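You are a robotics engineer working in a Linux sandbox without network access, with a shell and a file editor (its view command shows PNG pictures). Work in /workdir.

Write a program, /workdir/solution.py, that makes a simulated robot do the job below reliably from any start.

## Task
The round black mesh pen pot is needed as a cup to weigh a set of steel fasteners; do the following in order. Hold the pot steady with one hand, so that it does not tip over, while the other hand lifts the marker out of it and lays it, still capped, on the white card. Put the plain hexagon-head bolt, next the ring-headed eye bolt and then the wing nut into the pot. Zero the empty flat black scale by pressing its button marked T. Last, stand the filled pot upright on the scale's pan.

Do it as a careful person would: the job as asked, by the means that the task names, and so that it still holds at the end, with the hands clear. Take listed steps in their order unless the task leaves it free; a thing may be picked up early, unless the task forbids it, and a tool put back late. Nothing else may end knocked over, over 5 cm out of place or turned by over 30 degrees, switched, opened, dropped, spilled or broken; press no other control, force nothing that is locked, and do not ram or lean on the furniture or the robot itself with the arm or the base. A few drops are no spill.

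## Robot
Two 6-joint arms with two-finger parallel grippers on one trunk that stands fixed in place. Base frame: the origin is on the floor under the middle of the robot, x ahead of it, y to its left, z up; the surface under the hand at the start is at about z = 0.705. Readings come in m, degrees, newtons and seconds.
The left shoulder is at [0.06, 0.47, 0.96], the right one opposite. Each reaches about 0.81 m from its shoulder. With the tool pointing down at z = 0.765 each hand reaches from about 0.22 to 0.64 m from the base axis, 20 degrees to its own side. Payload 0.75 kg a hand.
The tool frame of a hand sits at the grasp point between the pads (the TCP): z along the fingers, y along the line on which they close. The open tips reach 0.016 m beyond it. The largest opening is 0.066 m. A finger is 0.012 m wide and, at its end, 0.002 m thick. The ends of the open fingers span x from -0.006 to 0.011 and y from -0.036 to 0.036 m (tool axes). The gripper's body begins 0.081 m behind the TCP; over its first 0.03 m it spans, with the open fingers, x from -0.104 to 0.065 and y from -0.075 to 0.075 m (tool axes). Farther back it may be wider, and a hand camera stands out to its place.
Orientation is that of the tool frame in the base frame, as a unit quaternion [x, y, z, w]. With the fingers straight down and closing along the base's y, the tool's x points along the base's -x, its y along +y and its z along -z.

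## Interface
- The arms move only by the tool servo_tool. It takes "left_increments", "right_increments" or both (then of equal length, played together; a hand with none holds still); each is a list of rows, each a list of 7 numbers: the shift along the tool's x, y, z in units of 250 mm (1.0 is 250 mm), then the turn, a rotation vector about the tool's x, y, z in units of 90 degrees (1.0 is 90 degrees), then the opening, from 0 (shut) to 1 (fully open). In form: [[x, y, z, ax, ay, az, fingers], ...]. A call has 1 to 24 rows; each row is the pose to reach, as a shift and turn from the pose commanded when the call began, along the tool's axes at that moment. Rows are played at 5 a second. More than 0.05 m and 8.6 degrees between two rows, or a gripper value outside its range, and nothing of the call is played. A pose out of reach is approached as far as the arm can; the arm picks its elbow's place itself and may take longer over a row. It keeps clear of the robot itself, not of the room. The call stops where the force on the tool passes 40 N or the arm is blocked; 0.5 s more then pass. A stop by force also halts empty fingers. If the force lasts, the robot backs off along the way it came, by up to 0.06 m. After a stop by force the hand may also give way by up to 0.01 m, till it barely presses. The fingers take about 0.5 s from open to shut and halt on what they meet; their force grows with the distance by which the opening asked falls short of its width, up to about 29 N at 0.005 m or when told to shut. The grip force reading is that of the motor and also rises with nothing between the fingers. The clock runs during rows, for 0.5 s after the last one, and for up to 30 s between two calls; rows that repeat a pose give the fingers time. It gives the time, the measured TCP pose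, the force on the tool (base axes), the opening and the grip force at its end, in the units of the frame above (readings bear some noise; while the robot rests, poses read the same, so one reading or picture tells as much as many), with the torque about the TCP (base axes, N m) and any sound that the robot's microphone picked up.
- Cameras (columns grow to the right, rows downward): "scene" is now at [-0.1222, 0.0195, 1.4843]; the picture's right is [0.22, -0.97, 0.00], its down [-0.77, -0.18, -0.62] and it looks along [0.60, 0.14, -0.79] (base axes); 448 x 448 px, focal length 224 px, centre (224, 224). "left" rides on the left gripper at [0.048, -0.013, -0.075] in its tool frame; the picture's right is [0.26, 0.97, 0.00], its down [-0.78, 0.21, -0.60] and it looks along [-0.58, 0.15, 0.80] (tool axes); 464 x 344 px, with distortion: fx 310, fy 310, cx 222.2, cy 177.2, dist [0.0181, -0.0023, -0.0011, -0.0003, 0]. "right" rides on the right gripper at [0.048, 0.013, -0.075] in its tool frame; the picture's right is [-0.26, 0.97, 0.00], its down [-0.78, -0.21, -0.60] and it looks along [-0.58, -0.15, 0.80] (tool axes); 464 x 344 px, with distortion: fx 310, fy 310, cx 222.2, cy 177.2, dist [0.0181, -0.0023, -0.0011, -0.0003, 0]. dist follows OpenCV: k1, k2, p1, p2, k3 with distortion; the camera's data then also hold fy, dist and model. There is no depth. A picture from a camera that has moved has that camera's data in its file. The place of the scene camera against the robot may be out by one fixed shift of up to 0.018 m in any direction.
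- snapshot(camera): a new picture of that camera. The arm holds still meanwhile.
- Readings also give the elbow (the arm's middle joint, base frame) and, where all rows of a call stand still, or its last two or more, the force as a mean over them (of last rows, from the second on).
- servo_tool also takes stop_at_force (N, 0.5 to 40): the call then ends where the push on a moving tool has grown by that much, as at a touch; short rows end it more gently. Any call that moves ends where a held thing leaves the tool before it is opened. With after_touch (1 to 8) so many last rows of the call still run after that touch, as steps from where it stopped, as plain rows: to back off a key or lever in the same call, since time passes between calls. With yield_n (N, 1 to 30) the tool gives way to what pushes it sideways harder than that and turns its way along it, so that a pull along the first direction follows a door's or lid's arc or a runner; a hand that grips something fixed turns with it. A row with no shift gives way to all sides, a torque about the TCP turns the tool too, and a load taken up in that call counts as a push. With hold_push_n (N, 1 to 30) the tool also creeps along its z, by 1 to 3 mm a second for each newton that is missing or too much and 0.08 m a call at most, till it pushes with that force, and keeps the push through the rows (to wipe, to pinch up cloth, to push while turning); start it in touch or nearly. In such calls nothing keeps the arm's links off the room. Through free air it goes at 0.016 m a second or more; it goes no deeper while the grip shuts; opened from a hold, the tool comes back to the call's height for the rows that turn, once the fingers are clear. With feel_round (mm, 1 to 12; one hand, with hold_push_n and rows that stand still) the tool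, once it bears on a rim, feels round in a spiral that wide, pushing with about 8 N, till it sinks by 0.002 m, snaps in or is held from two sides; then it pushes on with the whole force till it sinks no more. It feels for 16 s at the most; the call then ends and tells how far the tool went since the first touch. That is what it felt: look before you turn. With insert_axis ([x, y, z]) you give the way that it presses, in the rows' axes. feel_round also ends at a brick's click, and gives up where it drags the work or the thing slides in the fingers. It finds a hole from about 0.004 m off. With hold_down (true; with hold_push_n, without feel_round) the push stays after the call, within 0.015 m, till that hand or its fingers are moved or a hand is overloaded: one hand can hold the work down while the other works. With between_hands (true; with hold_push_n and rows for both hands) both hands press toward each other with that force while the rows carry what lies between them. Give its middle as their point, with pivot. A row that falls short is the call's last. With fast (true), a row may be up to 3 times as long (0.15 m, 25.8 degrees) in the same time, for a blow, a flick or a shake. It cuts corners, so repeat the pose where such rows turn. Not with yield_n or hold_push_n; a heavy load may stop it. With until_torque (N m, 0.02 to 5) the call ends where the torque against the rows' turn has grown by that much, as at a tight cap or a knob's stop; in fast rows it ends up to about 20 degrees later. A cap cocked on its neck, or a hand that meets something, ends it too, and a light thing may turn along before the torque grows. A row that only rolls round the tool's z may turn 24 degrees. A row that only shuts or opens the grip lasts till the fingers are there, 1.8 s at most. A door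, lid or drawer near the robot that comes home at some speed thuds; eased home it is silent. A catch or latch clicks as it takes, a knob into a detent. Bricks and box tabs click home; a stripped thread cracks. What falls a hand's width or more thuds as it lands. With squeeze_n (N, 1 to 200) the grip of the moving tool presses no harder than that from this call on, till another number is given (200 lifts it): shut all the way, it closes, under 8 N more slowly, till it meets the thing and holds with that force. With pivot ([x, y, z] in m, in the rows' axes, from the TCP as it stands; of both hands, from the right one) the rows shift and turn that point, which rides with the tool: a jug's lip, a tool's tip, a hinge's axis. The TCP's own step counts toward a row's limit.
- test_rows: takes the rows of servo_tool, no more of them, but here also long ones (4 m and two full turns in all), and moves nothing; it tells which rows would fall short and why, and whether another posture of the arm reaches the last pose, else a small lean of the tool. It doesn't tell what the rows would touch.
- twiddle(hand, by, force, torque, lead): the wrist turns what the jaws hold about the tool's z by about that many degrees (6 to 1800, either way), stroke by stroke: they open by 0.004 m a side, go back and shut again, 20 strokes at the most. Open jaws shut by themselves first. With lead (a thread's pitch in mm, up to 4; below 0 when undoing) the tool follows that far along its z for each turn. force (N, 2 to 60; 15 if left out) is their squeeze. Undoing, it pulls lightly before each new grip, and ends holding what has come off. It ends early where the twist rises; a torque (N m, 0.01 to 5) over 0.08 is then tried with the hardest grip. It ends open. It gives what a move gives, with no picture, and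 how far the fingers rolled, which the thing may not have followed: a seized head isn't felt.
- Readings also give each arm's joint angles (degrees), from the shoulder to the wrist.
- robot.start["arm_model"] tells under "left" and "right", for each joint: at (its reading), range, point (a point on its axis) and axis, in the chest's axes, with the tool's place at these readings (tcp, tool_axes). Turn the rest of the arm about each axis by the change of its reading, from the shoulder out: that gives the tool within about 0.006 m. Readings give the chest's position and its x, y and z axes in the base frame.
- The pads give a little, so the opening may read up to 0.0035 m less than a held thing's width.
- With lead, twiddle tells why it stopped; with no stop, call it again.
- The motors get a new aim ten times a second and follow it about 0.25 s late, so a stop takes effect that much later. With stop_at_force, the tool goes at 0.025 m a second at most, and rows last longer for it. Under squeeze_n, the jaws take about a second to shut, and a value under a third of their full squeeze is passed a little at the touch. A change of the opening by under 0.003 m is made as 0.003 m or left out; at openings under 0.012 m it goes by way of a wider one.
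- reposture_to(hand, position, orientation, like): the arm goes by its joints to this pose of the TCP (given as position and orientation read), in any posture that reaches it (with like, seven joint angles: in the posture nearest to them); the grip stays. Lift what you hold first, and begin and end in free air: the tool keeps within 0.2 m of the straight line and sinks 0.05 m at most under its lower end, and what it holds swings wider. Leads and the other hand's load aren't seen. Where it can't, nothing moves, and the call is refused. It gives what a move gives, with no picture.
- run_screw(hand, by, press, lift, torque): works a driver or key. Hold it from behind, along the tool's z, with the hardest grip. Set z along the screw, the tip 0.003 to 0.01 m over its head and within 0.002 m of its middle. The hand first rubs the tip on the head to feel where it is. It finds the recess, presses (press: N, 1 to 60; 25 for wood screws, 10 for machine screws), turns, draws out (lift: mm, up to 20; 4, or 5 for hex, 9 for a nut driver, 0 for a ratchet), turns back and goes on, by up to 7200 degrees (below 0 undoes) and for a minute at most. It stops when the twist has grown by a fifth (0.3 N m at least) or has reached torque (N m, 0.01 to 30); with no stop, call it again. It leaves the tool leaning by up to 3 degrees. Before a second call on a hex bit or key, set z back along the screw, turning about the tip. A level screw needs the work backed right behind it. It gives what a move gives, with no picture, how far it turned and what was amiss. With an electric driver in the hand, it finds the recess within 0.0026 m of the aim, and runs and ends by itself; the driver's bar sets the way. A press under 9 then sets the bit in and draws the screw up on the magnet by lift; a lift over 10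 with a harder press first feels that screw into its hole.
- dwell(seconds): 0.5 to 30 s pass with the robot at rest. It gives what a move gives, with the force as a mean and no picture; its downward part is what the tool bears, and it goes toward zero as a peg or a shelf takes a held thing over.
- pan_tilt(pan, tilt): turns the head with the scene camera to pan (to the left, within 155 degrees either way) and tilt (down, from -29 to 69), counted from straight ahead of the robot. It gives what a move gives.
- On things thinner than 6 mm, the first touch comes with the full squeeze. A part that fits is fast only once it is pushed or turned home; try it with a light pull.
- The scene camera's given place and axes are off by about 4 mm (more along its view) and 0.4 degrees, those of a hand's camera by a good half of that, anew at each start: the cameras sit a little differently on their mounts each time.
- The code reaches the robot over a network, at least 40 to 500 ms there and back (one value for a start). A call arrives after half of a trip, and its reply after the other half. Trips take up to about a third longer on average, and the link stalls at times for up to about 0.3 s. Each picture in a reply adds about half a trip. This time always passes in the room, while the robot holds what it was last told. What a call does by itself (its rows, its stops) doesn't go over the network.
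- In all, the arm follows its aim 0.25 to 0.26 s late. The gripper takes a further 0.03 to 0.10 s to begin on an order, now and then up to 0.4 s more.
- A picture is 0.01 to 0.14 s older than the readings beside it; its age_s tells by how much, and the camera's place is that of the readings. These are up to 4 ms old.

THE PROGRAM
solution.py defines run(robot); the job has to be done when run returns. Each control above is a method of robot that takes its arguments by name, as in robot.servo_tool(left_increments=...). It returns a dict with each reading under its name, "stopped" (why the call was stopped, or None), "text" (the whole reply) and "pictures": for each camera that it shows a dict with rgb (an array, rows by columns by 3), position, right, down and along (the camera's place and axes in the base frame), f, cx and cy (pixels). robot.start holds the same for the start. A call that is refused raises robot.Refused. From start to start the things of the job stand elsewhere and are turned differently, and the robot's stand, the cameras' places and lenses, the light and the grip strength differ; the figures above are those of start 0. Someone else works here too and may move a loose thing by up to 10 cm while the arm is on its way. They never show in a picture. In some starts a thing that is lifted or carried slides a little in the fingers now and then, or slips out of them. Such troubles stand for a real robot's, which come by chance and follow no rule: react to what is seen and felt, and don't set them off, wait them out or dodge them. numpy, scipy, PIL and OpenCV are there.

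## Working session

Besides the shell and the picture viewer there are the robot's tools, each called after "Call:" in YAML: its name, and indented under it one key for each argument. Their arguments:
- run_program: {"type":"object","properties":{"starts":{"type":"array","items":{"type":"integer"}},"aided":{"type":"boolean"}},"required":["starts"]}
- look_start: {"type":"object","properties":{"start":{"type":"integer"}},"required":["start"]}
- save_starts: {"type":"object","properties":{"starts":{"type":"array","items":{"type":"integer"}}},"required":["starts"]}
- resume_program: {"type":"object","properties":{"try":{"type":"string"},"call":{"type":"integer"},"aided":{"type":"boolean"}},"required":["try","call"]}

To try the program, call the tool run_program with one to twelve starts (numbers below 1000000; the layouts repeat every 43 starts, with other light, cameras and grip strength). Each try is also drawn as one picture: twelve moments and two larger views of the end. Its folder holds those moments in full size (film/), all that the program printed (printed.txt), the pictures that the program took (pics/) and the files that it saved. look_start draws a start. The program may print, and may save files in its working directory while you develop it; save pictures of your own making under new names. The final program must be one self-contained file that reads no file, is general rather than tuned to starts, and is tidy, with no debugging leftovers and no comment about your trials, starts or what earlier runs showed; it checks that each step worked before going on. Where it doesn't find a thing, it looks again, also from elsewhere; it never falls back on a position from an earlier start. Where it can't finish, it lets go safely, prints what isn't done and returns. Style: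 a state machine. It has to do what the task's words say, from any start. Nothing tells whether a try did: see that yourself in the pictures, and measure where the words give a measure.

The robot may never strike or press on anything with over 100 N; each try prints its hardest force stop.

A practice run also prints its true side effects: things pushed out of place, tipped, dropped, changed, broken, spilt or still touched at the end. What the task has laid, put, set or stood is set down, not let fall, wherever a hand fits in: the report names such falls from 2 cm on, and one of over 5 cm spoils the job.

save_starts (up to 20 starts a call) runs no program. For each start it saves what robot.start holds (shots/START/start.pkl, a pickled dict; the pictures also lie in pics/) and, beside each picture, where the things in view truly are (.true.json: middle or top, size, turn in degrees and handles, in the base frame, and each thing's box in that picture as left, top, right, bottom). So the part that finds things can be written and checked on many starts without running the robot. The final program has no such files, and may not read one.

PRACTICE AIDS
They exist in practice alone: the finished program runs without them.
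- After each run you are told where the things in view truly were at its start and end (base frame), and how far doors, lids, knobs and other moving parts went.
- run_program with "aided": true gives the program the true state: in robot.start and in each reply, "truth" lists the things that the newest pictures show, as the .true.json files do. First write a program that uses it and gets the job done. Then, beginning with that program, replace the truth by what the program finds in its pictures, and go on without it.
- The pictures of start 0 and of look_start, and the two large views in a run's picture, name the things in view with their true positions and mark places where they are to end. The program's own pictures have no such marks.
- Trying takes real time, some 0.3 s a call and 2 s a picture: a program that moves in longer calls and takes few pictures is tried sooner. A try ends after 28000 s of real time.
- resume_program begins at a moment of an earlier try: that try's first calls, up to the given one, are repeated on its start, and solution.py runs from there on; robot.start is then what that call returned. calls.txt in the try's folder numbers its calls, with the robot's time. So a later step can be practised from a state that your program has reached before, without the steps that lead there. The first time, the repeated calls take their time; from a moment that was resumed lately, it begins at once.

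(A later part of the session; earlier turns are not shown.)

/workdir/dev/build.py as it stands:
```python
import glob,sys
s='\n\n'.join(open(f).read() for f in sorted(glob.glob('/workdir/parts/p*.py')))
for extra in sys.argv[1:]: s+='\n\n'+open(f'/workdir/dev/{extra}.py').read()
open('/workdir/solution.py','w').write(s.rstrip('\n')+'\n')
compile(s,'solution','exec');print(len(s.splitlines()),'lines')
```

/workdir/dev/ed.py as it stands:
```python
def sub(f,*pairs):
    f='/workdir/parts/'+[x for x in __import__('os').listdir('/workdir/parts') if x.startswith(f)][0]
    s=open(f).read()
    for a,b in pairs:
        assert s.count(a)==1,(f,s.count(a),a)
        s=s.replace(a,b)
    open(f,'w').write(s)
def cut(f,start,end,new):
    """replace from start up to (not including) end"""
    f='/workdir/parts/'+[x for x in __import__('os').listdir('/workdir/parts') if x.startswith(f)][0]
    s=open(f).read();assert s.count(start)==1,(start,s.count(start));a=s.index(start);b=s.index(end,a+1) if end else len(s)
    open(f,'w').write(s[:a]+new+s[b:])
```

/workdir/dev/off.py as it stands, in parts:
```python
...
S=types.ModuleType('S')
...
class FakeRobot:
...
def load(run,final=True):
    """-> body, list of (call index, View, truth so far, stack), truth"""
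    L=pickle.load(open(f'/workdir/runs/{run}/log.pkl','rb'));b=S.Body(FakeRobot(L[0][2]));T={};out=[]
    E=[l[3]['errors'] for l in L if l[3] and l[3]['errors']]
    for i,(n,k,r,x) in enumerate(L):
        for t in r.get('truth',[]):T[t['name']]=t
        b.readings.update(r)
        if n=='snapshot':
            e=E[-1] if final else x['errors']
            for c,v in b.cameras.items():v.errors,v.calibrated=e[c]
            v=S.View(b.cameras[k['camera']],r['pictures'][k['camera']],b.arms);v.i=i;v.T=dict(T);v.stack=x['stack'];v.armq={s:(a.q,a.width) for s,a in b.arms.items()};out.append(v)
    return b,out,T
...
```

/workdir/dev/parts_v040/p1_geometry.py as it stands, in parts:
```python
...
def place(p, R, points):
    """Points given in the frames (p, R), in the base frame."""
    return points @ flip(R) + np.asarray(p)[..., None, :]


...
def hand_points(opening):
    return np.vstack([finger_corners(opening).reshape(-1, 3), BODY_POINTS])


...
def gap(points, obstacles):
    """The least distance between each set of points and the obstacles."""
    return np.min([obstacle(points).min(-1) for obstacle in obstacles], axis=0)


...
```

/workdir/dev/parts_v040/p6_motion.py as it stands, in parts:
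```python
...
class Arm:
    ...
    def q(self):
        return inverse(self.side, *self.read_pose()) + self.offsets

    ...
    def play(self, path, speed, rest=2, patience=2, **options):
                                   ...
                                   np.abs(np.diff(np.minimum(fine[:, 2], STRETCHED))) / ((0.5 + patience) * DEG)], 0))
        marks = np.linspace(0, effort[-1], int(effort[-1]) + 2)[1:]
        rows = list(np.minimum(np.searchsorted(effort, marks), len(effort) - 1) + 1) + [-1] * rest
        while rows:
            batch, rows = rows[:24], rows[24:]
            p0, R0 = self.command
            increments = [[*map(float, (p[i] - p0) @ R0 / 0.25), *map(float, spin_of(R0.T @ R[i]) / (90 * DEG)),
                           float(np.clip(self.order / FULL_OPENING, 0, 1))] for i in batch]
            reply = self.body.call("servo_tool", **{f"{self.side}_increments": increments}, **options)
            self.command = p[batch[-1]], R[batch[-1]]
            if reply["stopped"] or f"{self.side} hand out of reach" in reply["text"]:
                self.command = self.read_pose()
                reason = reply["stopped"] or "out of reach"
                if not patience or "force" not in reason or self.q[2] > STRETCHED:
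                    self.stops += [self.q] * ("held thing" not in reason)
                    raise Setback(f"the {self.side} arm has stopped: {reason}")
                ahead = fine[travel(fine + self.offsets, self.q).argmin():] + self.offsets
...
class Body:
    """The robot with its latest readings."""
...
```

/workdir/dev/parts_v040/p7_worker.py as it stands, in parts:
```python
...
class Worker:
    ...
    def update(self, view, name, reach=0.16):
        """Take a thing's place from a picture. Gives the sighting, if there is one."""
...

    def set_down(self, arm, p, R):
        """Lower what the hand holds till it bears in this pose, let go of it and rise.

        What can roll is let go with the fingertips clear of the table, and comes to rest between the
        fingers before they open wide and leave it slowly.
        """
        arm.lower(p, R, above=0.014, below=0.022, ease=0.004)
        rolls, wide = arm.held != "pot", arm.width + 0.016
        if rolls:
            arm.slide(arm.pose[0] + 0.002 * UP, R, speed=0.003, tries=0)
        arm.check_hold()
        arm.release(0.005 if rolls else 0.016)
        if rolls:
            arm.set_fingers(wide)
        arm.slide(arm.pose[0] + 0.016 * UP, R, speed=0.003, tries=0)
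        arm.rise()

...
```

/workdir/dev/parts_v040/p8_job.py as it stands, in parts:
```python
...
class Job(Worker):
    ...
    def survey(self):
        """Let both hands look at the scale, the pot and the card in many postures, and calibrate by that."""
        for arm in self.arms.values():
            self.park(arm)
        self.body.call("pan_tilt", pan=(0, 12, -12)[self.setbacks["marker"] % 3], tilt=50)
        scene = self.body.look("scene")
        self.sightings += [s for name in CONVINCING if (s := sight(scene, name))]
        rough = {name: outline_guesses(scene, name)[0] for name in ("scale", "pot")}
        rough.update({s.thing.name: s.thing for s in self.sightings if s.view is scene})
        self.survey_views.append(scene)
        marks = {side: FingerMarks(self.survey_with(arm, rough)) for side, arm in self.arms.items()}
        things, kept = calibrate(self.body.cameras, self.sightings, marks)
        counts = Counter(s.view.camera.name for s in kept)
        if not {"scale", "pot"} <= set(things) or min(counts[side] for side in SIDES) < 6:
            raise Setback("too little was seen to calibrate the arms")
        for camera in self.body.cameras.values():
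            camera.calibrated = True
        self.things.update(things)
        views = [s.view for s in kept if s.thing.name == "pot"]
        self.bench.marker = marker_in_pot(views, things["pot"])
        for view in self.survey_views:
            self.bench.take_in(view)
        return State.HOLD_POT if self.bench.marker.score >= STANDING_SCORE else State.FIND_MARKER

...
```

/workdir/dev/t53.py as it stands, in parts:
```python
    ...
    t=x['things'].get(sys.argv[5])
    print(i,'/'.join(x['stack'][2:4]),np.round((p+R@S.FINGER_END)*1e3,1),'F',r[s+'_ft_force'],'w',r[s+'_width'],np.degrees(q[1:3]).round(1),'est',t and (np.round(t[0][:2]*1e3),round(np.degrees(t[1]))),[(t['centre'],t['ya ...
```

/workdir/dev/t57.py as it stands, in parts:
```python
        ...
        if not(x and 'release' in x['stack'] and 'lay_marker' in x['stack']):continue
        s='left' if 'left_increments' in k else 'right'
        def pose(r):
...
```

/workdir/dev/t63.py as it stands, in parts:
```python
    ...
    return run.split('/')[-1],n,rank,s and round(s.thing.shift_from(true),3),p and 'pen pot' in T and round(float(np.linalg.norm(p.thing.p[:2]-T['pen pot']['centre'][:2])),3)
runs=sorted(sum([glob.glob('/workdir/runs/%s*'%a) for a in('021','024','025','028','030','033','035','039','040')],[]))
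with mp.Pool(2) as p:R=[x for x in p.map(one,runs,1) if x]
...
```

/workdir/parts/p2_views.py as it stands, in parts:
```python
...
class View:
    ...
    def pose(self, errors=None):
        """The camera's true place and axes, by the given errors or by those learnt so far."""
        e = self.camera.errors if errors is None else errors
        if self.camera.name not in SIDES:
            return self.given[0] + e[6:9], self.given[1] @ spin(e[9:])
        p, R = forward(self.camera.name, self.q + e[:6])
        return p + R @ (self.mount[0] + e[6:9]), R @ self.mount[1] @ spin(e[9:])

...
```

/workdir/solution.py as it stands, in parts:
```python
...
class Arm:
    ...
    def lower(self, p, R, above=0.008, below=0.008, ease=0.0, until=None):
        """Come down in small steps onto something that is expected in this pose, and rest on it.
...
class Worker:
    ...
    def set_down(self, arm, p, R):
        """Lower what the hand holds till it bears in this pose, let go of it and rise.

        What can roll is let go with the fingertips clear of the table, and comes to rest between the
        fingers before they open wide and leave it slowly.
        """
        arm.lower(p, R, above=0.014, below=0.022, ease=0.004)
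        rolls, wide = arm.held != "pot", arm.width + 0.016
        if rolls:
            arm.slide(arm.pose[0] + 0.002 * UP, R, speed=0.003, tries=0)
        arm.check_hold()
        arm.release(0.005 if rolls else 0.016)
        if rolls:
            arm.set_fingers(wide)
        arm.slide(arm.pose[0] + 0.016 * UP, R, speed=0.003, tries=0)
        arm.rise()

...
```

```bash
cd /workdir/dev; cat harness.py; cat > t64.py <<'E'
from off import *
from collections import Counter,defaultdict
runs=sorted(sum([glob.glob('/workdir/runs/%s*'%a) for a in('024','025','028','030','033')],[]))
c=Counter();F=defaultdict(list);seq=[]
for run in runs:
    L=pickle.load(open(run+'/log.pkl','rb'));b=S.Body(FakeRobot(L[0][2]));cur=[]
    for cn,v in b.cameras.items():v.errors,v.calibrated=L[-1][3]['errors'][cn]
    for i,(n,k,rr,x) in enumerate(L[1:],1):
        b.readings.update(rr)
        if n=='snapshot' and k['camera']!='scene' and ('look_at' in x['stack'] or 'survey_with' in x['stack']):
            g=S.gap(S.place(*b.arms[k['camera']].pose,S.hand_points(.066)),[S.beside_work_area]);key='survey' if 'survey_with' in x['stack'] else 'look'
            c[key,g>0]+=1
        if n=='servo_tool' and 'lower' in x['stack']:
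            side='left' if 'left_increments' in k else 'right';a=b.arms[side]
            cur.append((i,a.pose[0][2],rr.get(side+'_mean force',rr[side+'_ft_force'])[2],np.degrees(a.q[2]),x['stack'][x['stack'].index('lower')-1],x['arms'][side][0]))
        elif cur:seq.append((run.split('/')[-1],cur));cur=[]
print(c)
pickle.dump(seq,open('lowers.pkl','wb'))
for run,cur in seq:F[cur[0][4],cur[0][5] if cur[0][4]=='set_down' else ''].append(max(x[2] for x in cur))
for k,v in F.items():print(k,len(v),np.percentile(v,[0,10,50,90,99,100]))
for run,cur in seq:
    if cur[0][5]=='pot':print(run,' '.join('%.0f/%.0f'%((z-cur[-1][1])*1e3,f) for i,z,f,*_ in cur),'elbow %.0f'%cur[0][3])
E
python3 t64.py
```

```text
import pickle, sys, traceback, time
np.set_printoptions(precision=3,suppress=True,linewidth=200)
LOG=[];JOB=[]
class Tap:
    def __init__(s,r):s.r=r;s.start=r.start;s.Refused=r.Refused;s.truth={};LOG.append(('start',{},r.start,None));s.note(r.start)
    def note(s,r):
        for t in r.get('truth',[]):s.truth[t['name']]=t
    def __getattr__(s,n):
        f=getattr(s.r,n)
        def g(**k):
            r=f(**k);s.note(r);fr=sys._getframe(1);st=[]
            while fr:st.append(fr.f_code.co_name);fr=fr.f_back
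            j=JOB[0];b=j.body;m=j.bench.marker
            LOG.append((n,k,r,dict(stack=st[1:st.index('run')],errors={c:(v.errors.copy(),v.calibrated) for c,v in b.cameras.items()},
                things={n:(t.p.copy(),t.yaw,t.score) for n,t in j.things.items()},marker=m and (m.top,m.axis,m.score),step=j.steps[:1],
                arms={n:(a.held,a.load.copy()) for n,a in b.arms.items()})))
            return r
        return g
def run(robot):
    t0=time.process_time();tap=Tap(robot);j=Job(tap);JOB.append(j)
    try:j.run()
    except Exception:print(traceback.format_exc()[-1200:])
    pickle.dump(LOG,open('log.pkl','wb'))
    print('calls',len(LOG),'pics',sum(l[0]=='snapshot' for l in LOG),'cpu',round(time.process_time()-t0),'moves',sum(j.pot_moves.values()))
Counter({('look', np.True_): 1122, ('survey', np.True_): 826, ('survey', np.False_): 14})
('slide', '') 429 [-5.3    7.368 10.55  15.21  21.476 25.59 ]
024_start301 14/4 11/4 7/4 4/4 0/6 -0/10 0/-1 elbow 99
024_start302 17/5 15/5 11/4 8/4 5/5 3/6 1/8 -0/12 -0/19 0/3 elbow 124
024_start303 13/3 10/4 7/4 5/4 2/3 -0/3 0/6 0/1 elbow 101
024_start304 14/4 11/4 6/3 0/3 0/9 0/5 elbow 69
024_start304 15/4 11/4 9/3 7/4 3/4 1/5 -0/10 0/0 elbow 114
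024_start305 14/4 11/4 7/3 5/4 2/4 -0/8 -0/14 0/-0 elbow 124
024_start306 13/4 11/4 8/4 5/2 2/4 1/5 0/7 0/1 elbow 109
024_start307 14/4 12/4 9/3 6/4 3/4 0/5 0/9 0/1 elbow 109
024_start308 15/5 12/5 9/5 6/5 2/5 0/8 -0/10 0/-0 elbow 123
024_start309 17/4 14/4 11/4 8/5 6/4 2/4 0/6 -0/10 0/1 elbow 102
024_start310 16/5 13/5 10/4 5/2 3/4 1/4 0/6 0/0 elbow 111
024_start310 16/4 12/4 9/4 7/4 4/5 1/4 0/7 0/1 elbow 105
024_start311 13/5 10/5 8/5 4/5 1/5 -0/9 0/-1 elbow 122
024_start312 12/5 8/4 5/3 3/4 0/3 -0/11 0/-1 elbow 123
025_start313 15/4 12/4 8/4 3/2 0/3 -1/5 -1/10 0/1 elbow 86
025_start313 14/4 12/4 6/2 3/4 -0/6 -0/11 0/1 elbow 84
025_start314 14/5 10/5 7/5 5/6 0/4 0/11 0/-3 elbow 124
025_start315 13/4 11/5 8/5 3/3 1/4 -0/9 -0/13 0/-1 elbow 124
025_start316 14/5 10/4 7/4 4/4 1/4 -0/7 0/-1 elbow 99
025_start317 12/3 11/4 8/4 4/4 3/5 1/6 0/10 0/0 elbow 108
025_start318 13/4 11/4 8/4 4/4 1/4 0/6 0/15 0/1 elbow 124
025_start320 16/4 15/5 12/5 9/4 5/2 3/4 0/6 -0/10 0/-2 elbow 124
025_start321 10/4 5/-3 0/6 -0/9 0/3 elbow 54
025_start321 13/5 10/5 8/5 5/5 1/5 0/11 -0/16 0/-1 elbow 124
025_start322 12/3 8/3 6/4 0/3 0/6 0/1 elbow 92
025_start323 15/5 11/5 9/4 4/3 2/4 -0/7 -0/10 0/0 elbow 101
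025_start324 15/3 12/3 11/4 9/1 5/4 3/4 0/5 0/9 0/0 elbow 108
028_start325 8/4 6/-2 -0/6 1/10 0/5 elbow 43
028_start326 13/2 9/2 7/3 6/3 2/4 0/5 -0/9 0/-0 elbow 102
028_start327 13/4 10/4 7/4 4/4 1/4 -0/8 0/-0 elbow 124
028_start328 15/4 11/4 5/4 1/5 -0/9 0/0 elbow 78
028_start328 15/3 14/4 12/3 8/4 1/1 -0/6 -0/9 0/-0 elbow 86
028_start329 14/4 9/0 2/4 0/8 -0/11 0/2 elbow 47
028_start329 8/5 5/5 2/6 1/8 0/14 -0/18 0/2 elbow 128
028_start331 14/4 11/4 8/4 4/2 1/4 0/8 0/-1 elbow 111
028_start332 14/4 11/4 8/4 4/3 0/4 -0/9 0/0 elbow 93
028_start332 15/3 13/3 9/3 3/0 -0/4 -1/9 0/0 elbow 82
028_start333 13/4 9/4 8/4 5/5 1/5 -0/10 -1/16 0/1 elbow 123
028_start334 13/4 9/4 5/4 1/4 0/8 0/12 0/3 elbow 72
028_start334 14/4 9/2 7/3 3/2 3/4 0/4 -0/6 0/0 elbow 93
028_start335 12/3 7/2 4/4 0/6 -0/11 0/1 elbow 108
028_start336 14/6 10/4 8/5 4/4 2/6 -0/9 -0/16 0/0 elbow 125
030_start337 14/4 10/5 6/4 2/4 0/6 -0/9 0/-2 elbow 122
030_start338 14/5 11/5 8/5 4/4 1/4 -0/8 -0/13 0/-0 elbow 103
030_start339 15/4 12/4 10/4 7/4 3/4 0/4 -0/7 0/-1 elbow 103
030_start340 15/4 11/4 7/4 4/4 0/4 0/8 0/-0 elbow 98
030_start341 12/4 9/4 6/5 4/4 2/5 -0/5 -1/12 0/-0 elbow 123
030_start342 12/3 9/4 2/4 -0/12 -0/17 0/5 elbow 100
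030_start343 14/3 12/3 10/3 7/4 4/4 0/4 -0/12 0/-1 elbow 120
030_start346 9/4 6/4 4/4 0/3 0/7 0/9 0/1 elbow 101
030_start352 12/4 10/4 6/4 2/2 -0/5 -0/10 0/-1 elbow 101
030_start369 13/5 8/3 5/3 3/5 0/5 -0/8 0/0 elbow 101
030_start373 13/4 10/5 7/4 4/4 1/4 -0/6 -0/10 0/1 elbow 99
033_start380 15/4 11/3 8/4 5/3 2/4 -0/6 -0/8 0/-1 elbow 121
033_start381 16/4 13/4 9/4 7/4 3/4 0/4 -0/12 0/-2 elbow 109
033_start382 14/4 11/3 7/3 5/3 2/3 0/5 -0/7 0/-0 elbow 102
033_start383 16/3 13/3 9/3 4/1 1/3 0/6 0/-0 elbow 98
033_start384 11/4 8/4 5/4 3/5 1/9 1/14 0/17 0/-1 elbow 123
033_start385 15/4 12/4 9/4 6/4 3/4 -0/4 -0/9 0/-0 elbow 98
033_start386 14/4 10/2 8/4 4/4 2/5 0/9 0/15 0/1 elbow 121
033_start387 15/4 9/0 8/4 4/3 2/4 0/6 -0/11 0/0 elbow 99
033_start388 0/8 -0/12 -0/17 -1/25 0/1 elbow 123
033_start389 11/3 8/3 6/3 4/4 1/5 0/7 0/7 0/0 elbow 91
033_start390 13/4 11/4 8/4 5/4 1/4 0/7 -0/12 0/2 elbow 110
033_start391 14/4 10/4 7/4 5/4 2/4 0/6 -0/12 0/-2 elbow 123
```

```bash
cd /workdir/dev; ls ../runs/041_start426/pics | tail; python3 - <<'E'
import json,glob,cv2,numpy as np
from pics import sheet
for f in('265','283','309','322'):
    d=json.load(open(f'/workdir/runs/040_start426/pics/{f}_left.json'));print(f,d['position'],d['along'],d['right'])
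F=sorted(glob.glob('/workdir/runs/041_start426/pics/*.png'))[-2:];print(F)
ims=[]
for f in F+['/workdir/runs/040_start426/pics/283_left.png','/workdir/runs/041_start426/film/'+sorted(__import__('os').listdir('/workdir/runs/041_start426/film'))[-1]]:
    im=cv2.imread(f);im=((im/255.)**.6*255).astype(np.uint8)
    if 'scene' in f:im=im[120:292,0:232]
    ims.append(cv2.resize(im,(696,516),interpolation=cv2.INTER_CUBIC))
cv2.imwrite('s.png',np.vstack([np.hstack(ims[:2]),np.hstack(ims[2:])]))
E
```

```text
288_scene.json
288_scene.png
289_left.json
289_left.png
265 [0.4167, 0.084, 0.923] [0.5483, 0.0177, -0.836] [-0.0403, 0.9992, -0.0052]
283 [0.4051, 0.3158, 0.9075] [0.5727, 0.0065, -0.8198] [-0.0577, 0.9978, -0.0323]
309 [0.4869, 0.1144, 0.9207] [-0.5802, -0.2785, -0.7653] [0.445, -0.8954, -0.0115]
322 [0.4783, 0.3445, 0.9162] [-0.5596, -0.2943, -0.7747] [0.4569, -0.8894, 0.0078]
['/workdir/runs/041_start426/pics/288_scene.png', '/workdir/runs/041_start426/pics/289_left.png']
```

View /workdir/dev/s.png

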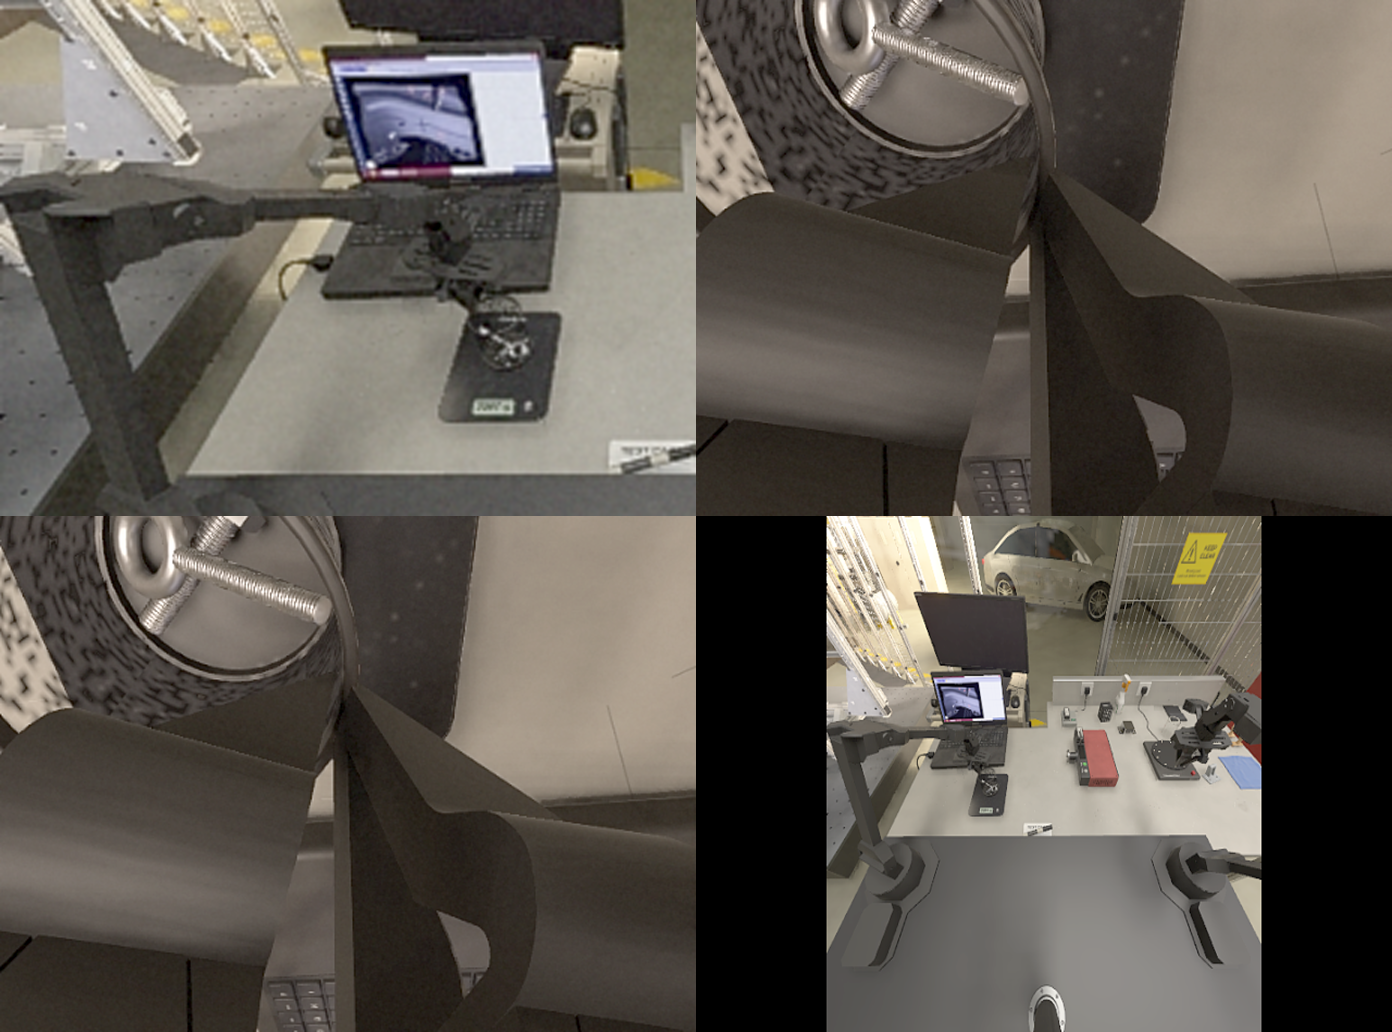

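```bash
cd /workdir/dev; cat > e17.py <<'E'
from ed import *
sub('p7',('''        What can roll is let go with the fingertips clear of the table, and comes to rest between the
        fingers before they open wide and leave it slowly.
        """
        arm.lower(p, R, above=0.014, below=0.022, ease=0.004)
        rolls, wide = arm.held != "pot", arm.width + 0.016
''','''        The pot may have slid down in the fingers, so the ground is felt for early. What can roll is let go
        with the fingertips clear of the table, and comes to rest between the fingers before they open wide
        and leave it slowly.
        """
        rolls, wide = arm.held != "pot", arm.width + 0.016
        arm.lower(p, R, above=0.014 if rolls else 0.023, below=0.022, ease=0.004)
'''))
E
python3 e17.py; cd ..; python3 dev/build.py; python3 dev/lint.py; cp solution.py dev/clean_v4.py; diff dev/clean_v3.py dev/clean_v4.py
```

```text
2443 lines
475c475
< def outline_guesses(view, name, near=None, count=3):
---
> def outline_guesses(view, name, near=None):
503c503
<     for _ in range(count):
---
>     for _ in range(8 if name == "scale" and near is None else 3):
549a550
>         self.against_table = sample(view.shade, self.pixels + 3 * self.across)[:self.counts[0]] > 0.7
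556c557,559
<         share = self.shares[0] if self.thing.name == "scale" else sum(self.counts) / max(self.in_sight, 1)
---
>         share = sum(self.counts) / max(self.in_sight, 1)
>         if self.thing.name == "scale":   # parts of larger dark things look like it, but have no bare table all round
>             share = self.shares[0] * self.against_table.sum() / max(self.counts[0], 1)
1143a1147,1152
> def beside_work_area(points):
>     """The space to both sides, which is never surveyed and where tall things may stand."""
>     return np.max([WORK_AREA[1][1] + 0.05 - np.abs(points[..., 1]), DECK_FRONT + 0.15 - points[..., 0],
>                    points[..., 2] - TABLE - 0.32], axis=0)
> 
> 
1151a1161
>     usable[usable] = gap(place(p[usable], R[usable], hand_points(FULL_OPENING)), [beside_work_area]) > 0
1959,1960c1969,1971
<         What can roll is let go with the fingertips clear of the table, and comes to rest between the
<         fingers before they open wide and leave it slowly.
---
>         The pot may have slid down in the fingers, so the ground is felt for early. What can roll is let go
>         with the fingertips clear of the table, and comes to rest between the fingers before they open wide
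>         and leave it slowly.
1962d1972
<         arm.lower(p, R, above=0.014, below=0.022, ease=0.004)
1963a1974
>         arm.lower(p, R, above=0.014 if rolls else 0.023, below=0.022, ease=0.004)
```

Call:
run_program:
  starts: [465,427,428,429,430,431,432,433,434,435,436,437]

```text
start 465: the program crashed; ended at 216 s after 83 calls; force stops 0; side effects: pen pot is still touched; picture: runs/042_start465/film.png
truly, at the start (base frame, m): pen pot middle [0.495, 0.071, 0.754], turned -45.0 degrees; marker middle [0.487, 0.063, 0.768], turned -135.0 degrees; test card middle [0.252, -0.018, 0.706], turned 49.0 degrees; bolt middle [0.429, -0.074, 0.714], turned -174.0 degrees; eye bolt middle [0.524, -0.128, 0.709], turned 27.0 degrees; wing nut middle [0.513, 0.278, 0.715], turned -169.0 degrees; parts scale pan top [0.324, 0.225, 0.723], turned -45.0 degrees; marker cap middle [0.473, 0.049, 0.816], turned -135.0 degrees; parts scale middle [0.311, 0.212, 0.714], turned -45.0 degrees; laptop enter key middle [0.483, 0.496, 0.738], slid to -0.0 (shut 0.0, open 0.002); laptop middle [0.386, 0.553, 0.725], turned -42.0 degrees; laptop space key middle [0.355, 0.561, 0.738], slid to -0.0 (shut 0.0, open 0.002); laptop lid middle [0.533, 0.671, 0.872], turned to 110.2 degrees (shut 0.0, open 110.0)
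truly, at the end (base frame, m): pen pot middle [0.497, 0.071, 0.754], turned -46.0 degrees; marker middle [0.257, -0.009, 0.716], turned 1.0 degrees; test card middle [0.254, -0.018, 0.706], turned 48.0 degrees; bolt middle [0.429, -0.074, 0.714], turned -174.0 degrees; eye bolt middle [0.524, -0.128, 0.709], turned 27.0 degrees; parts scale tare button middle [0.289, 0.112, 0.724], slid to -0.0 (shut 0.0, open 0.002); parts scale pan top [0.324, 0.225, 0.723], turned -45.0 degrees; marker cap middle [0.257, -0.061, 0.716], turned 1.0 degrees; scanner power key middle [0.713, -0.08, 0.775], slid to -0.0 (shut 0.0, open 0.002); scanner scan key middle [0.742, -0.052, 0.775], slid to -0.0 (shut 0.0, open 0.002); parts scale middle [0.311, 0.212, 0.714], turned -45.0 degrees; red scanner panel middle [0.828, -0.022, 0.755], turned -45.0 degrees; battery pack middle [0.87, 0.084, 0.789], turned -45.0 degrees
truly, parts that move: laptop enter key slides from 0 (shut) to 2 (open) mm: -0 at the start, -0 to -0 on the way, -0 at the end; laptop space key slides from 0 (shut) to 2 (open) mm: -0 at the start, -0 to -0 on the way, -0 at the end; laptop lid turns from 0 (shut) to 110 (open) degrees: 110.2 at the start, 110.2 to 110.2 on the way, 110.2 at the end; laptop power key slides from 0 (shut) to 2 (open) mm: -0 at the start, -0 to -0 on the way, -0 at the end; parts scale tare button slides from 0 (shut) to 2 (open) mm: -0 at the start, -0 to -0 on the way, -0 at the end; scanner power key slides from 0 (shut) to 2 (open) mm: -0 at the start, -0 to -0 on the way, -0 at the end; scanner scan key slides from 0 (shut) to 2 (open) mm: -0 at the start, -0 to -0 on the way, -0 at the end; laptop escape key slides from 0 (shut) to 2 (open) mm: -0 at the start, -0 to -0 on the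 way, -0 at the end
Traceback (most recent call last):
  File "solution.py", line 2443, in run
    Job(robot).run()
    ~~~~~~~~~~~~~~^^
  File "solution.py", line 2060, in run
    state = getattr(self, state.name.lower())()
  File "solution.py", line 2256, in check_marker
    marker = self.things["marker"] = marker_lying(view, card.p)
                                     ~~~~~~~~~~~~^^^^^^^^^^^^^^
  File "solution.py", line 904, in marker_lying
    guesses = [(*guess.point(along, 0)[:2], guess.yaw + half) for guess in outline_guesses(view, "marker", near, 4)
                                                                           ~~~~~~~~~~~~~~~^^^^^^^^^^^^^^^^^^^^^^^^^
TypeError: outline_guesses() takes from 2 to 3 positional arguments but 4 were given

start 427: the program crashed; ended at 245 s after 85 calls; force stops 0; side effects: pen pot is still touched; picture: runs/042_start427/film.png
truly, at the start (base frame, m): pen pot middle [0.495, 0.071, 0.754], turned -45.0 degrees; marker middle [0.487, 0.063, 0.768], turned -135.0 degrees; test card middle [0.375, -0.05, 0.706], turned 111.0 degrees; bolt middle [0.54, -0.136, 0.714], turned 60.0 degrees; eye bolt middle [0.589, -0.18, 0.709], turned -167.0 degrees; wing nut middle [0.644, 0.182, 0.715], turned -68.0 degrees; parts scale pan top [0.324, 0.225, 0.723], turned -45.0 degrees; parts scale middle [0.311, 0.212, 0.714], turned -45.0 degrees
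truly, at the end (base frame, m): pen pot middle [0.495, 0.067, 0.754], turned -41.0 degrees; marker middle [0.366, -0.043, 0.716], turned -155.0 degrees; test card middle [0.374, -0.048, 0.706], turned 110.0 degrees; bolt middle [0.54, -0.136, 0.714], turned 60.0 degrees; eye bolt middle [0.589, -0.18, 0.709], turned -167.0 degrees; parts scale pan top [0.324, 0.225, 0.723], turned -45.0 degrees; marker cap middle [0.389, -0.089, 0.716], turned -155.0 degrees; scanner power key middle [0.714, -0.08, 0.775], slid to -0.0 (shut 0.0, open 0.002); scanner scan key middle [0.742, -0.051, 0.775], slid to -0.0 (shut 0.0, open 0.002); parts scale middle [0.311, 0.212, 0.714], turned -45.0 degrees; red scanner panel middle [0.828, -0.021, 0.755], turned -45.0 degrees; battery pack middle [0.87, 0.084, 0.789], turned -45.0 degrees
truly, parts that move: laptop space key slides from 0 (shut) to 2 (open) mm: -0 at the start, -0 to -0 on the way, -0 at the end; laptop enter key slides from 0 (shut) to 2 (open) mm: -0 at the start, -0 to -0 on the way, -0 at the end; laptop lid turns from 0 (shut) to 110 (open) degrees: 110.2 at the start, 110.2 to 110.2 on the way, 110.2 at the end; parts scale tare button slides from 0 (shut) to 2 (open) mm: -0 at the start, -0 to -0 on the way, -0 at the end; scanner power key slides from 0 (shut) to 2 (open) mm: -0 at the start, -0 to -0 on the way, -0 at the end; scanner scan key slides from 0 (shut) to 2 (open) mm: -0 at the start, -0 to -0 on the way, -0 at the end; battery latch turns from 0 (shut) to 90 (open) degrees: 0 at the start, 0 to 0 on the way, 0 at the end; laptop power key slides from 0 (shut) to 2 (open) mm: -0 at the start, -0 to -0 on the way, -0 at the end
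Traceback (most recent call last):
  File "solution.py", line 2443, in run
    Job(robot).run()
    ~~~~~~~~~~~~~~^^
  File "solution.py", line 2060, in run
    state = getattr(self, state.name.lower())()
  File "solution.py", line 2256, in check_marker
    marker = self.things["marker"] = marker_lying(view, card.p)
                                     ~~~~~~~~~~~~^^^^^^^^^^^^^^
  File "solution.py", line 904, in marker_lying
    guesses = [(*guess.point(along, 0)[:2], guess.yaw + half) for guess in outline_guesses(view, "marker", near, 4)
                                                                           ~~~~~~~~~~~~~~~^^^^^^^^^^^^^^^^^^^^^^^^^
TypeError: outline_guesses() takes from 2 to 3 positional arguments but 4 were given

start 428: the program crashed; ended at 215 s after 83 calls; force stops 0; side effects: pen pot is still touched; picture: runs/042_start428/film.png
truly, at the start (base frame, m): pen pot middle [0.45, 0.05, 0.754], turned -90.0 degrees; marker middle [0.439, 0.05, 0.768], turned -180.0 degrees; test card middle [0.315, 0.084, 0.706], turned 173.0 degrees; bolt middle [0.261, -0.032, 0.714], turned -40.0 degrees; eye bolt middle [0.378, -0.057, 0.709], turned -60.0 degrees; wing nut middle [0.555, 0.153, 0.715], turned 126.0 degrees; parts scale pan top [0.438, 0.28, 0.723], turned -90.0 degrees; marker cap middle [0.419, 0.05, 0.816], turned -180.0 degrees; parts scale middle [0.42, 0.28, 0.714], turned -90.0 degrees; scanner power key middle [0.498, -0.211, 0.775], slid to -0.0 (shut 0.0, open 0.002); scanner scan key middle [0.538, -0.211, 0.775], slid to -0.0 (shut 0.0, open 0.002); laptop enter key middle [0.742, 0.36, 0.738], slid to -0.0 (shut 0.0, open 0.002); laptop space key middle [0.698, 0.495, 0.738], slid to -0.0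 (shut 0.0, open 0.002); laptop middle [0.714, 0.468, 0.725], turned -87.0 degrees; battery latch middle [0.705, -0.206, 0.811], turned to 0.0 degrees (shut 0.0, open 90.0); red scanner panel middle [0.62, -0.251, 0.755], turned -90.0 degrees
truly, at the end (base frame, m): pen pot middle [0.453, 0.047, 0.754], turned -88.0 degrees; marker middle [0.318, 0.099, 0.716], turned 50.0 degrees; test card middle [0.308, 0.077, 0.706], turned 171.0 degrees; bolt middle [0.261, -0.032, 0.714], turned -40.0 degrees; eye bolt middle [0.378, -0.057, 0.709], turned -60.0 degrees; parts scale tare button middle [0.334, 0.225, 0.724], slid to -0.0 (shut 0.0, open 0.002); parts scale pan top [0.438, 0.28, 0.723], turned -90.0 degrees; marker cap middle [0.357, 0.065, 0.717], turned 50.0 degrees; scanner power key middle [0.498, -0.211, 0.775], slid to -0.0 (shut 0.0, open 0.002); parts scale middle [0.42, 0.28, 0.714], turned -90.0 degrees; battery pack middle [0.725, -0.206, 0.789], turned -90.0 degrees; red scanner panel middle [0.62, -0.251, 0.755], turned -90.0 degrees
truly, parts that move: scanner power key slides from 0 (shut) to 2 (open) mm: -0 at the start, -0 to -0 on the way, -0 at the end; scanner scan key slides from 0 (shut) to 2 (open) mm: -0 at the start, -0 to -0 on the way, -0 at the end; laptop enter key slides from 0 (shut) to 2 (open) mm: -0 at the start, -0 to -0 on the way, -0 at the end; laptop space key slides from 0 (shut) to 2 (open) mm: -0 at the start, -0 to -0 on the way, -0 at the end; battery latch turns from 0 (shut) to 90 (open) degrees: 0 at the start, 0 to 0 on the way, 0 at the end; parts scale tare button slides from 0 (shut) to 2 (open) mm: -0 at the start, -0 to -0 on the way, -0 at the end; laptop lid turns from 0 (shut) to 110 (open) degrees: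 110.2 at the start, 110.2 to 110.2 on the way, 110.2 at the end
Traceback (most recent call last):
  File "solution.py", line 2443, in run
    Job(robot).run()
    ~~~~~~~~~~~~~~^^
  File "solution.py", line 2060, in run
    state = getattr(self, state.name.lower())()
  File "solution.py", line 2256, in check_marker
    marker = self.things["marker"] = marker_lying(view, card.p)
                                     ~~~~~~~~~~~~^^^^^^^^^^^^^^
  File "solution.py", line 904, in marker_lying
    guesses = [(*guess.point(along, 0)[:2], guess.yaw + half) for guess in outline_guesses(view, "marker", near, 4)
                                                                           ~~~~~~~~~~~~~~~^^^^^^^^^^^^^^^^^^^^^^^^^
TypeError: outline_guesses() takes from 2 to 3 positional arguments but 4 were given

start 429: the program crashed; ended at 229 s after 86 calls; force stops 0; side effects: pen pot is still touched; picture: runs/042_start429/film.png
truly, at the start (base frame, m): pen pot middle [0.495, 0.071, 0.754], turned -45.0 degrees; marker middle [0.487, 0.063, 0.768], turned -135.0 degrees; test card middle [0.407, -0.031, 0.706], turned 31.0 degrees; bolt middle [0.611, -0.178, 0.714], turned -58.0 degrees; eye bolt middle [0.489, -0.148, 0.709], turned -178.0 degrees; wing nut middle [0.624, 0.206, 0.715], turned 32.0 degrees; parts scale pan top [0.324, 0.225, 0.723], turned -45.0 degrees; parts scale middle [0.311, 0.212, 0.714], turned -45.0 degrees; scanner power key middle [0.713, -0.08, 0.775], slid to -0.0 (shut 0.0, open 0.002); laptop enter key middle [0.483, 0.496, 0.738], slid to -0.0 (shut 0.0, open 0.002)
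truly, at the end (base frame, m): pen pot middle [0.497, 0.067, 0.754], turned -41.0 degrees; marker middle [0.41, -0.023, 0.716], turned 123.0 degrees; test card middle [0.404, -0.026, 0.706], turned 31.0 degrees; bolt middle [0.611, -0.178, 0.714], turned -58.0 degrees; eye bolt middle [0.489, -0.148, 0.709], turned -178.0 degrees; parts scale pan top [0.324, 0.225, 0.723], turned -45.0 degrees; marker cap middle [0.367, -0.052, 0.716], turned 123.0 degrees; scanner power key middle [0.713, -0.08, 0.775], slid to -0.0 (shut 0.0, open 0.002); scanner scan key middle [0.742, -0.052, 0.775], slid to -0.0 (shut 0.0, open 0.002); parts scale middle [0.311, 0.212, 0.714], turned -45.0 degrees; red scanner panel middle [0.828, -0.022, 0.755], turned -45.0 degrees; battery pack middle [0.87, 0.084, 0.789], turned -45.0 degrees
truly, parts that move: scanner power key slides from 0 (shut) to 2 (open) mm: -0 at the start, -0 to -0 on the way, -0 at the end; laptop enter key slides from 0 (shut) to 2 (open) mm: -0 at the start, -0 to -0 on the way, -0 at the end; laptop space key slides from 0 (shut) to 2 (open) mm: -0 at the start, -0 to -0 on the way, -0 at the end; laptop lid turns from 0 (shut) to 110 (open) degrees: 110.2 at the start, 110.2 to 110.2 on the way, 110.2 at the end; parts scale tare button slides from 0 (shut) to 2 (open) mm: -0 at the start, -0 to -0 on the way, -0 at the end; scanner scan key slides from 0 (shut) to 2 (open) mm: -0 at the start, -0 to -0 on the way, -0 at the end; battery latch turns from 0 (shut) to 90 (open) degrees: 0 at the start, 0 to 0 on the way, 0 at the end; laptop escape key slides from 0 (shut) to 2 (open) mm: -0 at the start, -0 to -0 on the way, -0 at the end
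Traceback (most recent call last):
  File "solution.py", line 2443, in run
    Job(robot).run()
    ~~~~~~~~~~~~~~^^
  File "solution.py", line 2060, in run
    state = getattr(self, state.name.lower())()
  File "solution.py", line 2256, in check_marker
    marker = self.things["marker"] = marker_lying(view, card.p)
                                     ~~~~~~~~~~~~^^^^^^^^^^^^^^
  File "solution.py", line 904, in marker_lying
    guesses = [(*guess.point(along, 0)[:2], guess.yaw + half) for guess in outline_guesses(view, "marker", near, 4)
                                                                           ~~~~~~~~~~~~~~~^^^^^^^^^^^^^^^^^^^^^^^^^
TypeError: outline_guesses() takes from 2 to 3 positional arguments but 4 were given

start 430: the program crashed; ended at 259 s after 86 calls; force stops 0; side effects: pen pot is still touched; picture: runs/042_start430/film.png
truly, at the start (base frame, m): pen pot middle [0.45, 0.05, 0.754], turned -90.0 degrees; marker middle [0.439, 0.05, 0.768], turned -180.0 degrees; test card middle [0.244, 0.064, 0.706], turned -74.0 degrees; bolt middle [0.324, -0.207, 0.714], turned 158.0 degrees; eye bolt middle [0.39, -0.109, 0.709], turned 131.0 degrees; wing nut middle [0.51, 0.132, 0.715], turned -87.0 degrees; parts scale tare button middle [0.334, 0.225, 0.724], slid to -0.0 (shut 0.0, open 0.002); parts scale pan top [0.438, 0.28, 0.723], turned -90.0 degrees; marker cap middle [0.419, 0.05, 0.816], turned -180.0 degrees; scanner power key middle [0.498, -0.211, 0.775], slid to -0.0 (shut 0.0, open 0.002); scanner scan key middle [0.538, -0.211, 0.775], slid to -0.0 (shut 0.0, open 0.002); parts scale middle [0.42, 0.28, 0.714], turned -90.0 degrees; red scanner panel middle [0.62, -0.251, 0.755], turned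 -90.0 degrees; battery latch middle [0.705, -0.206, 0.811], turned to 0.0 degrees (shut 0.0, open 90.0); battery pack middle [0.725, -0.206, 0.789], turned -90.0 degrees
truly, at the end (base frame, m): pen pot middle [0.452, 0.05, 0.754], turned -93.0 degrees; marker middle [0.243, 0.067, 0.716], turned 16.0 degrees; test card middle [0.246, 0.065, 0.706], turned -73.0 degrees; bolt middle [0.324, -0.207, 0.714], turned 158.0 degrees; eye bolt middle [0.39, -0.109, 0.709], turned 131.0 degrees; parts scale tare button middle [0.334, 0.225, 0.724], slid to -0.0 (shut 0.0, open 0.002); parts scale pan top [0.438, 0.28, 0.723], turned -90.0 degrees; marker cap middle [0.256, 0.017, 0.716], turned 16.0 degrees; parts scale middle [0.42, 0.28, 0.714], turned -90.0 degrees; battery pack middle [0.725, -0.206, 0.789], turned -90.0 degrees; red scanner panel middle [0.62, -0.251, 0.755], turned -90.0 degrees
truly, parts that move: parts scale tare button slides from 0 (shut) to 2 (open) mm: -0 at the start, -0 to -0 on the way, -0 at the end; scanner power key slides from 0 (shut) to 2 (open) mm: -0 at the start, -0 to -0 on the way, -0 at the end; scanner scan key slides from 0 (shut) to 2 (open) mm: -0 at the start, -0 to -0 on the way, -0 at the end; battery latch turns from 0 (shut) to 90 (open) degrees: 0 at the start, 0 to 0 on the way, 0 at the end; laptop space key slides from 0 (shut) to 2 (open) mm: -0 at the start, -0 to -0 on the way, -0 at the end; laptop enter key slides from 0 (shut) to 2 (open) mm: -0 at the start, -0 to -0 on the way, -0 at the end; laptop lid turns from 0 (shut) to 110 (open) degrees: 110.2 at the start, 110.2 to 110.2 on the way, 110.2 at the end
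Traceback (most recent call last):
  File "solution.py", line 2443, in run
    Job(robot).run()
    ~~~~~~~~~~~~~~^^
  File "solution.py", line 2060, in run
    state = getattr(self, state.name.lower())()
  File "solution.py", line 2256, in check_marker
    marker = self.things["marker"] = marker_lying(view, card.p)
                                     ~~~~~~~~~~~~^^^^^^^^^^^^^^
  File "solution.py", line 904, in marker_lying
    guesses = [(*guess.point(along, 0)[:2], guess.yaw + half) for guess in outline_guesses(view, "marker", near, 4)
                                                                           ~~~~~~~~~~~~~~~^^^^^^^^^^^^^^^^^^^^^^^^^
TypeError: outline_guesses() takes from 2 to 3 positional arguments but 4 were given

start 431: the program crashed; ended at 236 s after 90 calls; force stops 0; side effects: pen pot is still touched; picture: runs/042_start431/film.png
truly, at the start (base frame, m): pen pot middle [0.495, 0.071, 0.754], turned -45.0 degrees; test card middle [0.267, -0.021, 0.706], turned 102.0 degrees; bolt middle [0.457, -0.197, 0.714], turned 160.0 degrees; eye bolt middle [0.425, -0.11, 0.709], turned -158.0 degrees; wing nut middle [0.59, 0.139, 0.715], turned -121.0 degrees; parts scale pan top [0.324, 0.225, 0.723], turned -45.0 degrees; marker cap middle [0.473, 0.049, 0.816], turned -135.0 degrees; parts scale middle [0.311, 0.212, 0.714], turned -45.0 degrees; laptop enter key middle [0.483, 0.496, 0.738], slid to -0.0 (shut 0.0, open 0.002)
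truly, at the end (base frame, m): pen pot middle [0.495, 0.069, 0.754], turned -43.0 degrees; marker middle [0.261, -0.016, 0.716], turned -164.0 degrees; test card middle [0.268, -0.019, 0.706], turned 102.0 degrees; eye bolt middle [0.425, -0.11, 0.709], turned -158.0 degrees; parts scale pan top [0.324, 0.225, 0.723], turned -45.0 degrees; marker cap middle [0.276, -0.066, 0.716], turned -164.0 degrees; parts scale middle [0.311, 0.212, 0.714], turned -45.0 degrees; red scanner panel middle [0.828, -0.022, 0.755], turned -45.0 degrees; battery pack middle [0.87, 0.084, 0.789], turned -45.0 degrees
truly, parts that move: laptop enter key slides from 0 (shut) to 2 (open) mm: -0 at the start, -0 to -0 on the way, -0 at the end; laptop space key slides from 0 (shut) to 2 (open) mm: -0 at the start, -0 to -0 on the way, -0 at the end; laptop lid turns from 0 (shut) to 110 (open) degrees: 110.2 at the start, 110.2 to 110.2 on the way, 110.2 at the end; parts scale tare button slides from 0 (shut) to 2 (open) mm: -0 at the start, -0 to -0 on the way, -0 at the end; scanner power key slides from 0 (shut) to 2 (open) mm: -0 at the start, -0 to -0 on the way, -0 at the end; scanner scan key slides from 0 (shut) to 2 (open) mm: -0 at the start, -0 to -0 on the way, -0 at the end; battery latch turns from 0 (shut) to 90 (open) degrees: 0 at the start, 0 to 0 on the way, 0 at the end; laptop escape key slides from 0 (shut) to 2 (open) mm: -0 at the start, -0 to -0 on the way, -0 at the end
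Traceback (most recent call last):
  File "solution.py", line 2443, in run
    Job(robot).run()
    ~~~~~~~~~~~~~~^^
  File "solution.py", line 2060, in run
    state = getattr(self, state.name.lower())()
  File "solution.py", line 2256, in check_marker
    marker = self.things["marker"] = marker_lying(view, card.p)
                                     ~~~~~~~~~~~~^^^^^^^^^^^^^^
  File "solution.py", line 904, in marker_lying
    guesses = [(*guess.point(along, 0)[:2], guess.yaw + half) for guess in outline_guesses(view, "marker", near, 4)
                                                                           ~~~~~~~~~~~~~~~^^^^^^^^^^^^^^^^^^^^^^^^^
TypeError: outline_guesses() takes from 2 to 3 positional arguments but 4 were given

start 432: the program crashed; ended at 240 s after 83 calls; force stops 0; side effects: pen pot is still touched; picture: runs/042_start432/film.png
truly, at the start (base frame, m): pen pot middle [0.5, -0.1, 0.754], turned -90.0 degrees; marker middle [0.489, -0.1, 0.768], turned -180.0 degrees; test card middle [0.276, -0.151, 0.706], turned 128.0 degrees; eye bolt middle [0.536, -0.202, 0.709], turned -21.0 degrees; parts scale tare button middle [0.384, 0.075, 0.724], slid to -0.0 (shut 0.0, open 0.002); parts scale pan top [0.488, 0.13, 0.723], turned -90.0 degrees; marker cap middle [0.469, -0.1, 0.816], turned -180.0 degrees; scanner power key middle [0.548, -0.361, 0.775], slid to -0.0 (shut 0.0, open 0.002); scanner scan key middle [0.588, -0.361, 0.775], slid to -0.0 (shut 0.0, open 0.002); parts scale middle [0.47, 0.13, 0.714], turned -90.0 degrees; red scanner panel middle [0.67, -0.401, 0.755], turned -90.0 degrees; battery latch middle [0.755, -0.356, 0.811], turned to 0.0 degrees (shut 0.0, open 90.0); lens shutter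 middle [0.657, -0.526, 0.742], slid to 0.0 (shut 0.0, open 0.034)
truly, at the end (base frame, m): pen pot middle [0.498, -0.104, 0.756], turned -84.0 degrees; marker middle [0.285, -0.157, 0.716], turned 11.0 degrees; test card middle [0.28, -0.15, 0.706], turned 127.0 degrees; bolt middle [0.354, -0.318, 0.714], turned -115.0 degrees; eye bolt middle [0.536, -0.202, 0.709], turned -21.0 degrees; parts scale tare button middle [0.384, 0.075, 0.724], slid to -0.0 (shut 0.0, open 0.002); parts scale pan top [0.488, 0.13, 0.723], turned -90.0 degrees; marker cap middle [0.273, -0.107, 0.717], turned 11.0 degrees; parts scale middle [0.47, 0.13, 0.714], turned -90.0 degrees; red scanner panel middle [0.67, -0.401, 0.755], turned -90.0 degrees; laptop enter key middle [0.792, 0.21, 0.738], slid to -0.0 (shut 0.0, open 0.002)
truly, parts that move: parts scale tare button slides from 0 (shut) to 2 (open) mm: -0 at the start, -0 to -0 on the way, -0 at the end; scanner power key slides from 0 (shut) to 2 (open) mm: -0 at the start, -0 to -0 on the way, -0 at the end; scanner scan key slides from 0 (shut) to 2 (open) mm: -0 at the start, -0 to -0 on the way, -0 at the end; battery latch turns from 0 (shut) to 90 (open) degrees: 0 at the start, 0 to 0 on the way, 0 at the end; lens shutter slides from 0 (shut) to 34 (open) mm: 0 at the start, 0 to 0 on the way, 0 at the end; laptop space key slides from 0 (shut) to 2 (open) mm: -0 at the start, -0 to -0 on the way, -0 at the end; laptop lid turns from 0 (shut) to 110 (open) degrees: 110.2 at the start, 110.2 to 110.2 on the way, 110.2 at the end; laptop enter key slides from 0 (shut) to 2 (open) mm: -0 at the start, -0 to -0 on the way, -0 at the end
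Traceback (most recent call last):
  File "solution.py", line 2443, in run
    Job(robot).run()
    ~~~~~~~~~~~~~~^^
  File "solution.py", line 2060, in run
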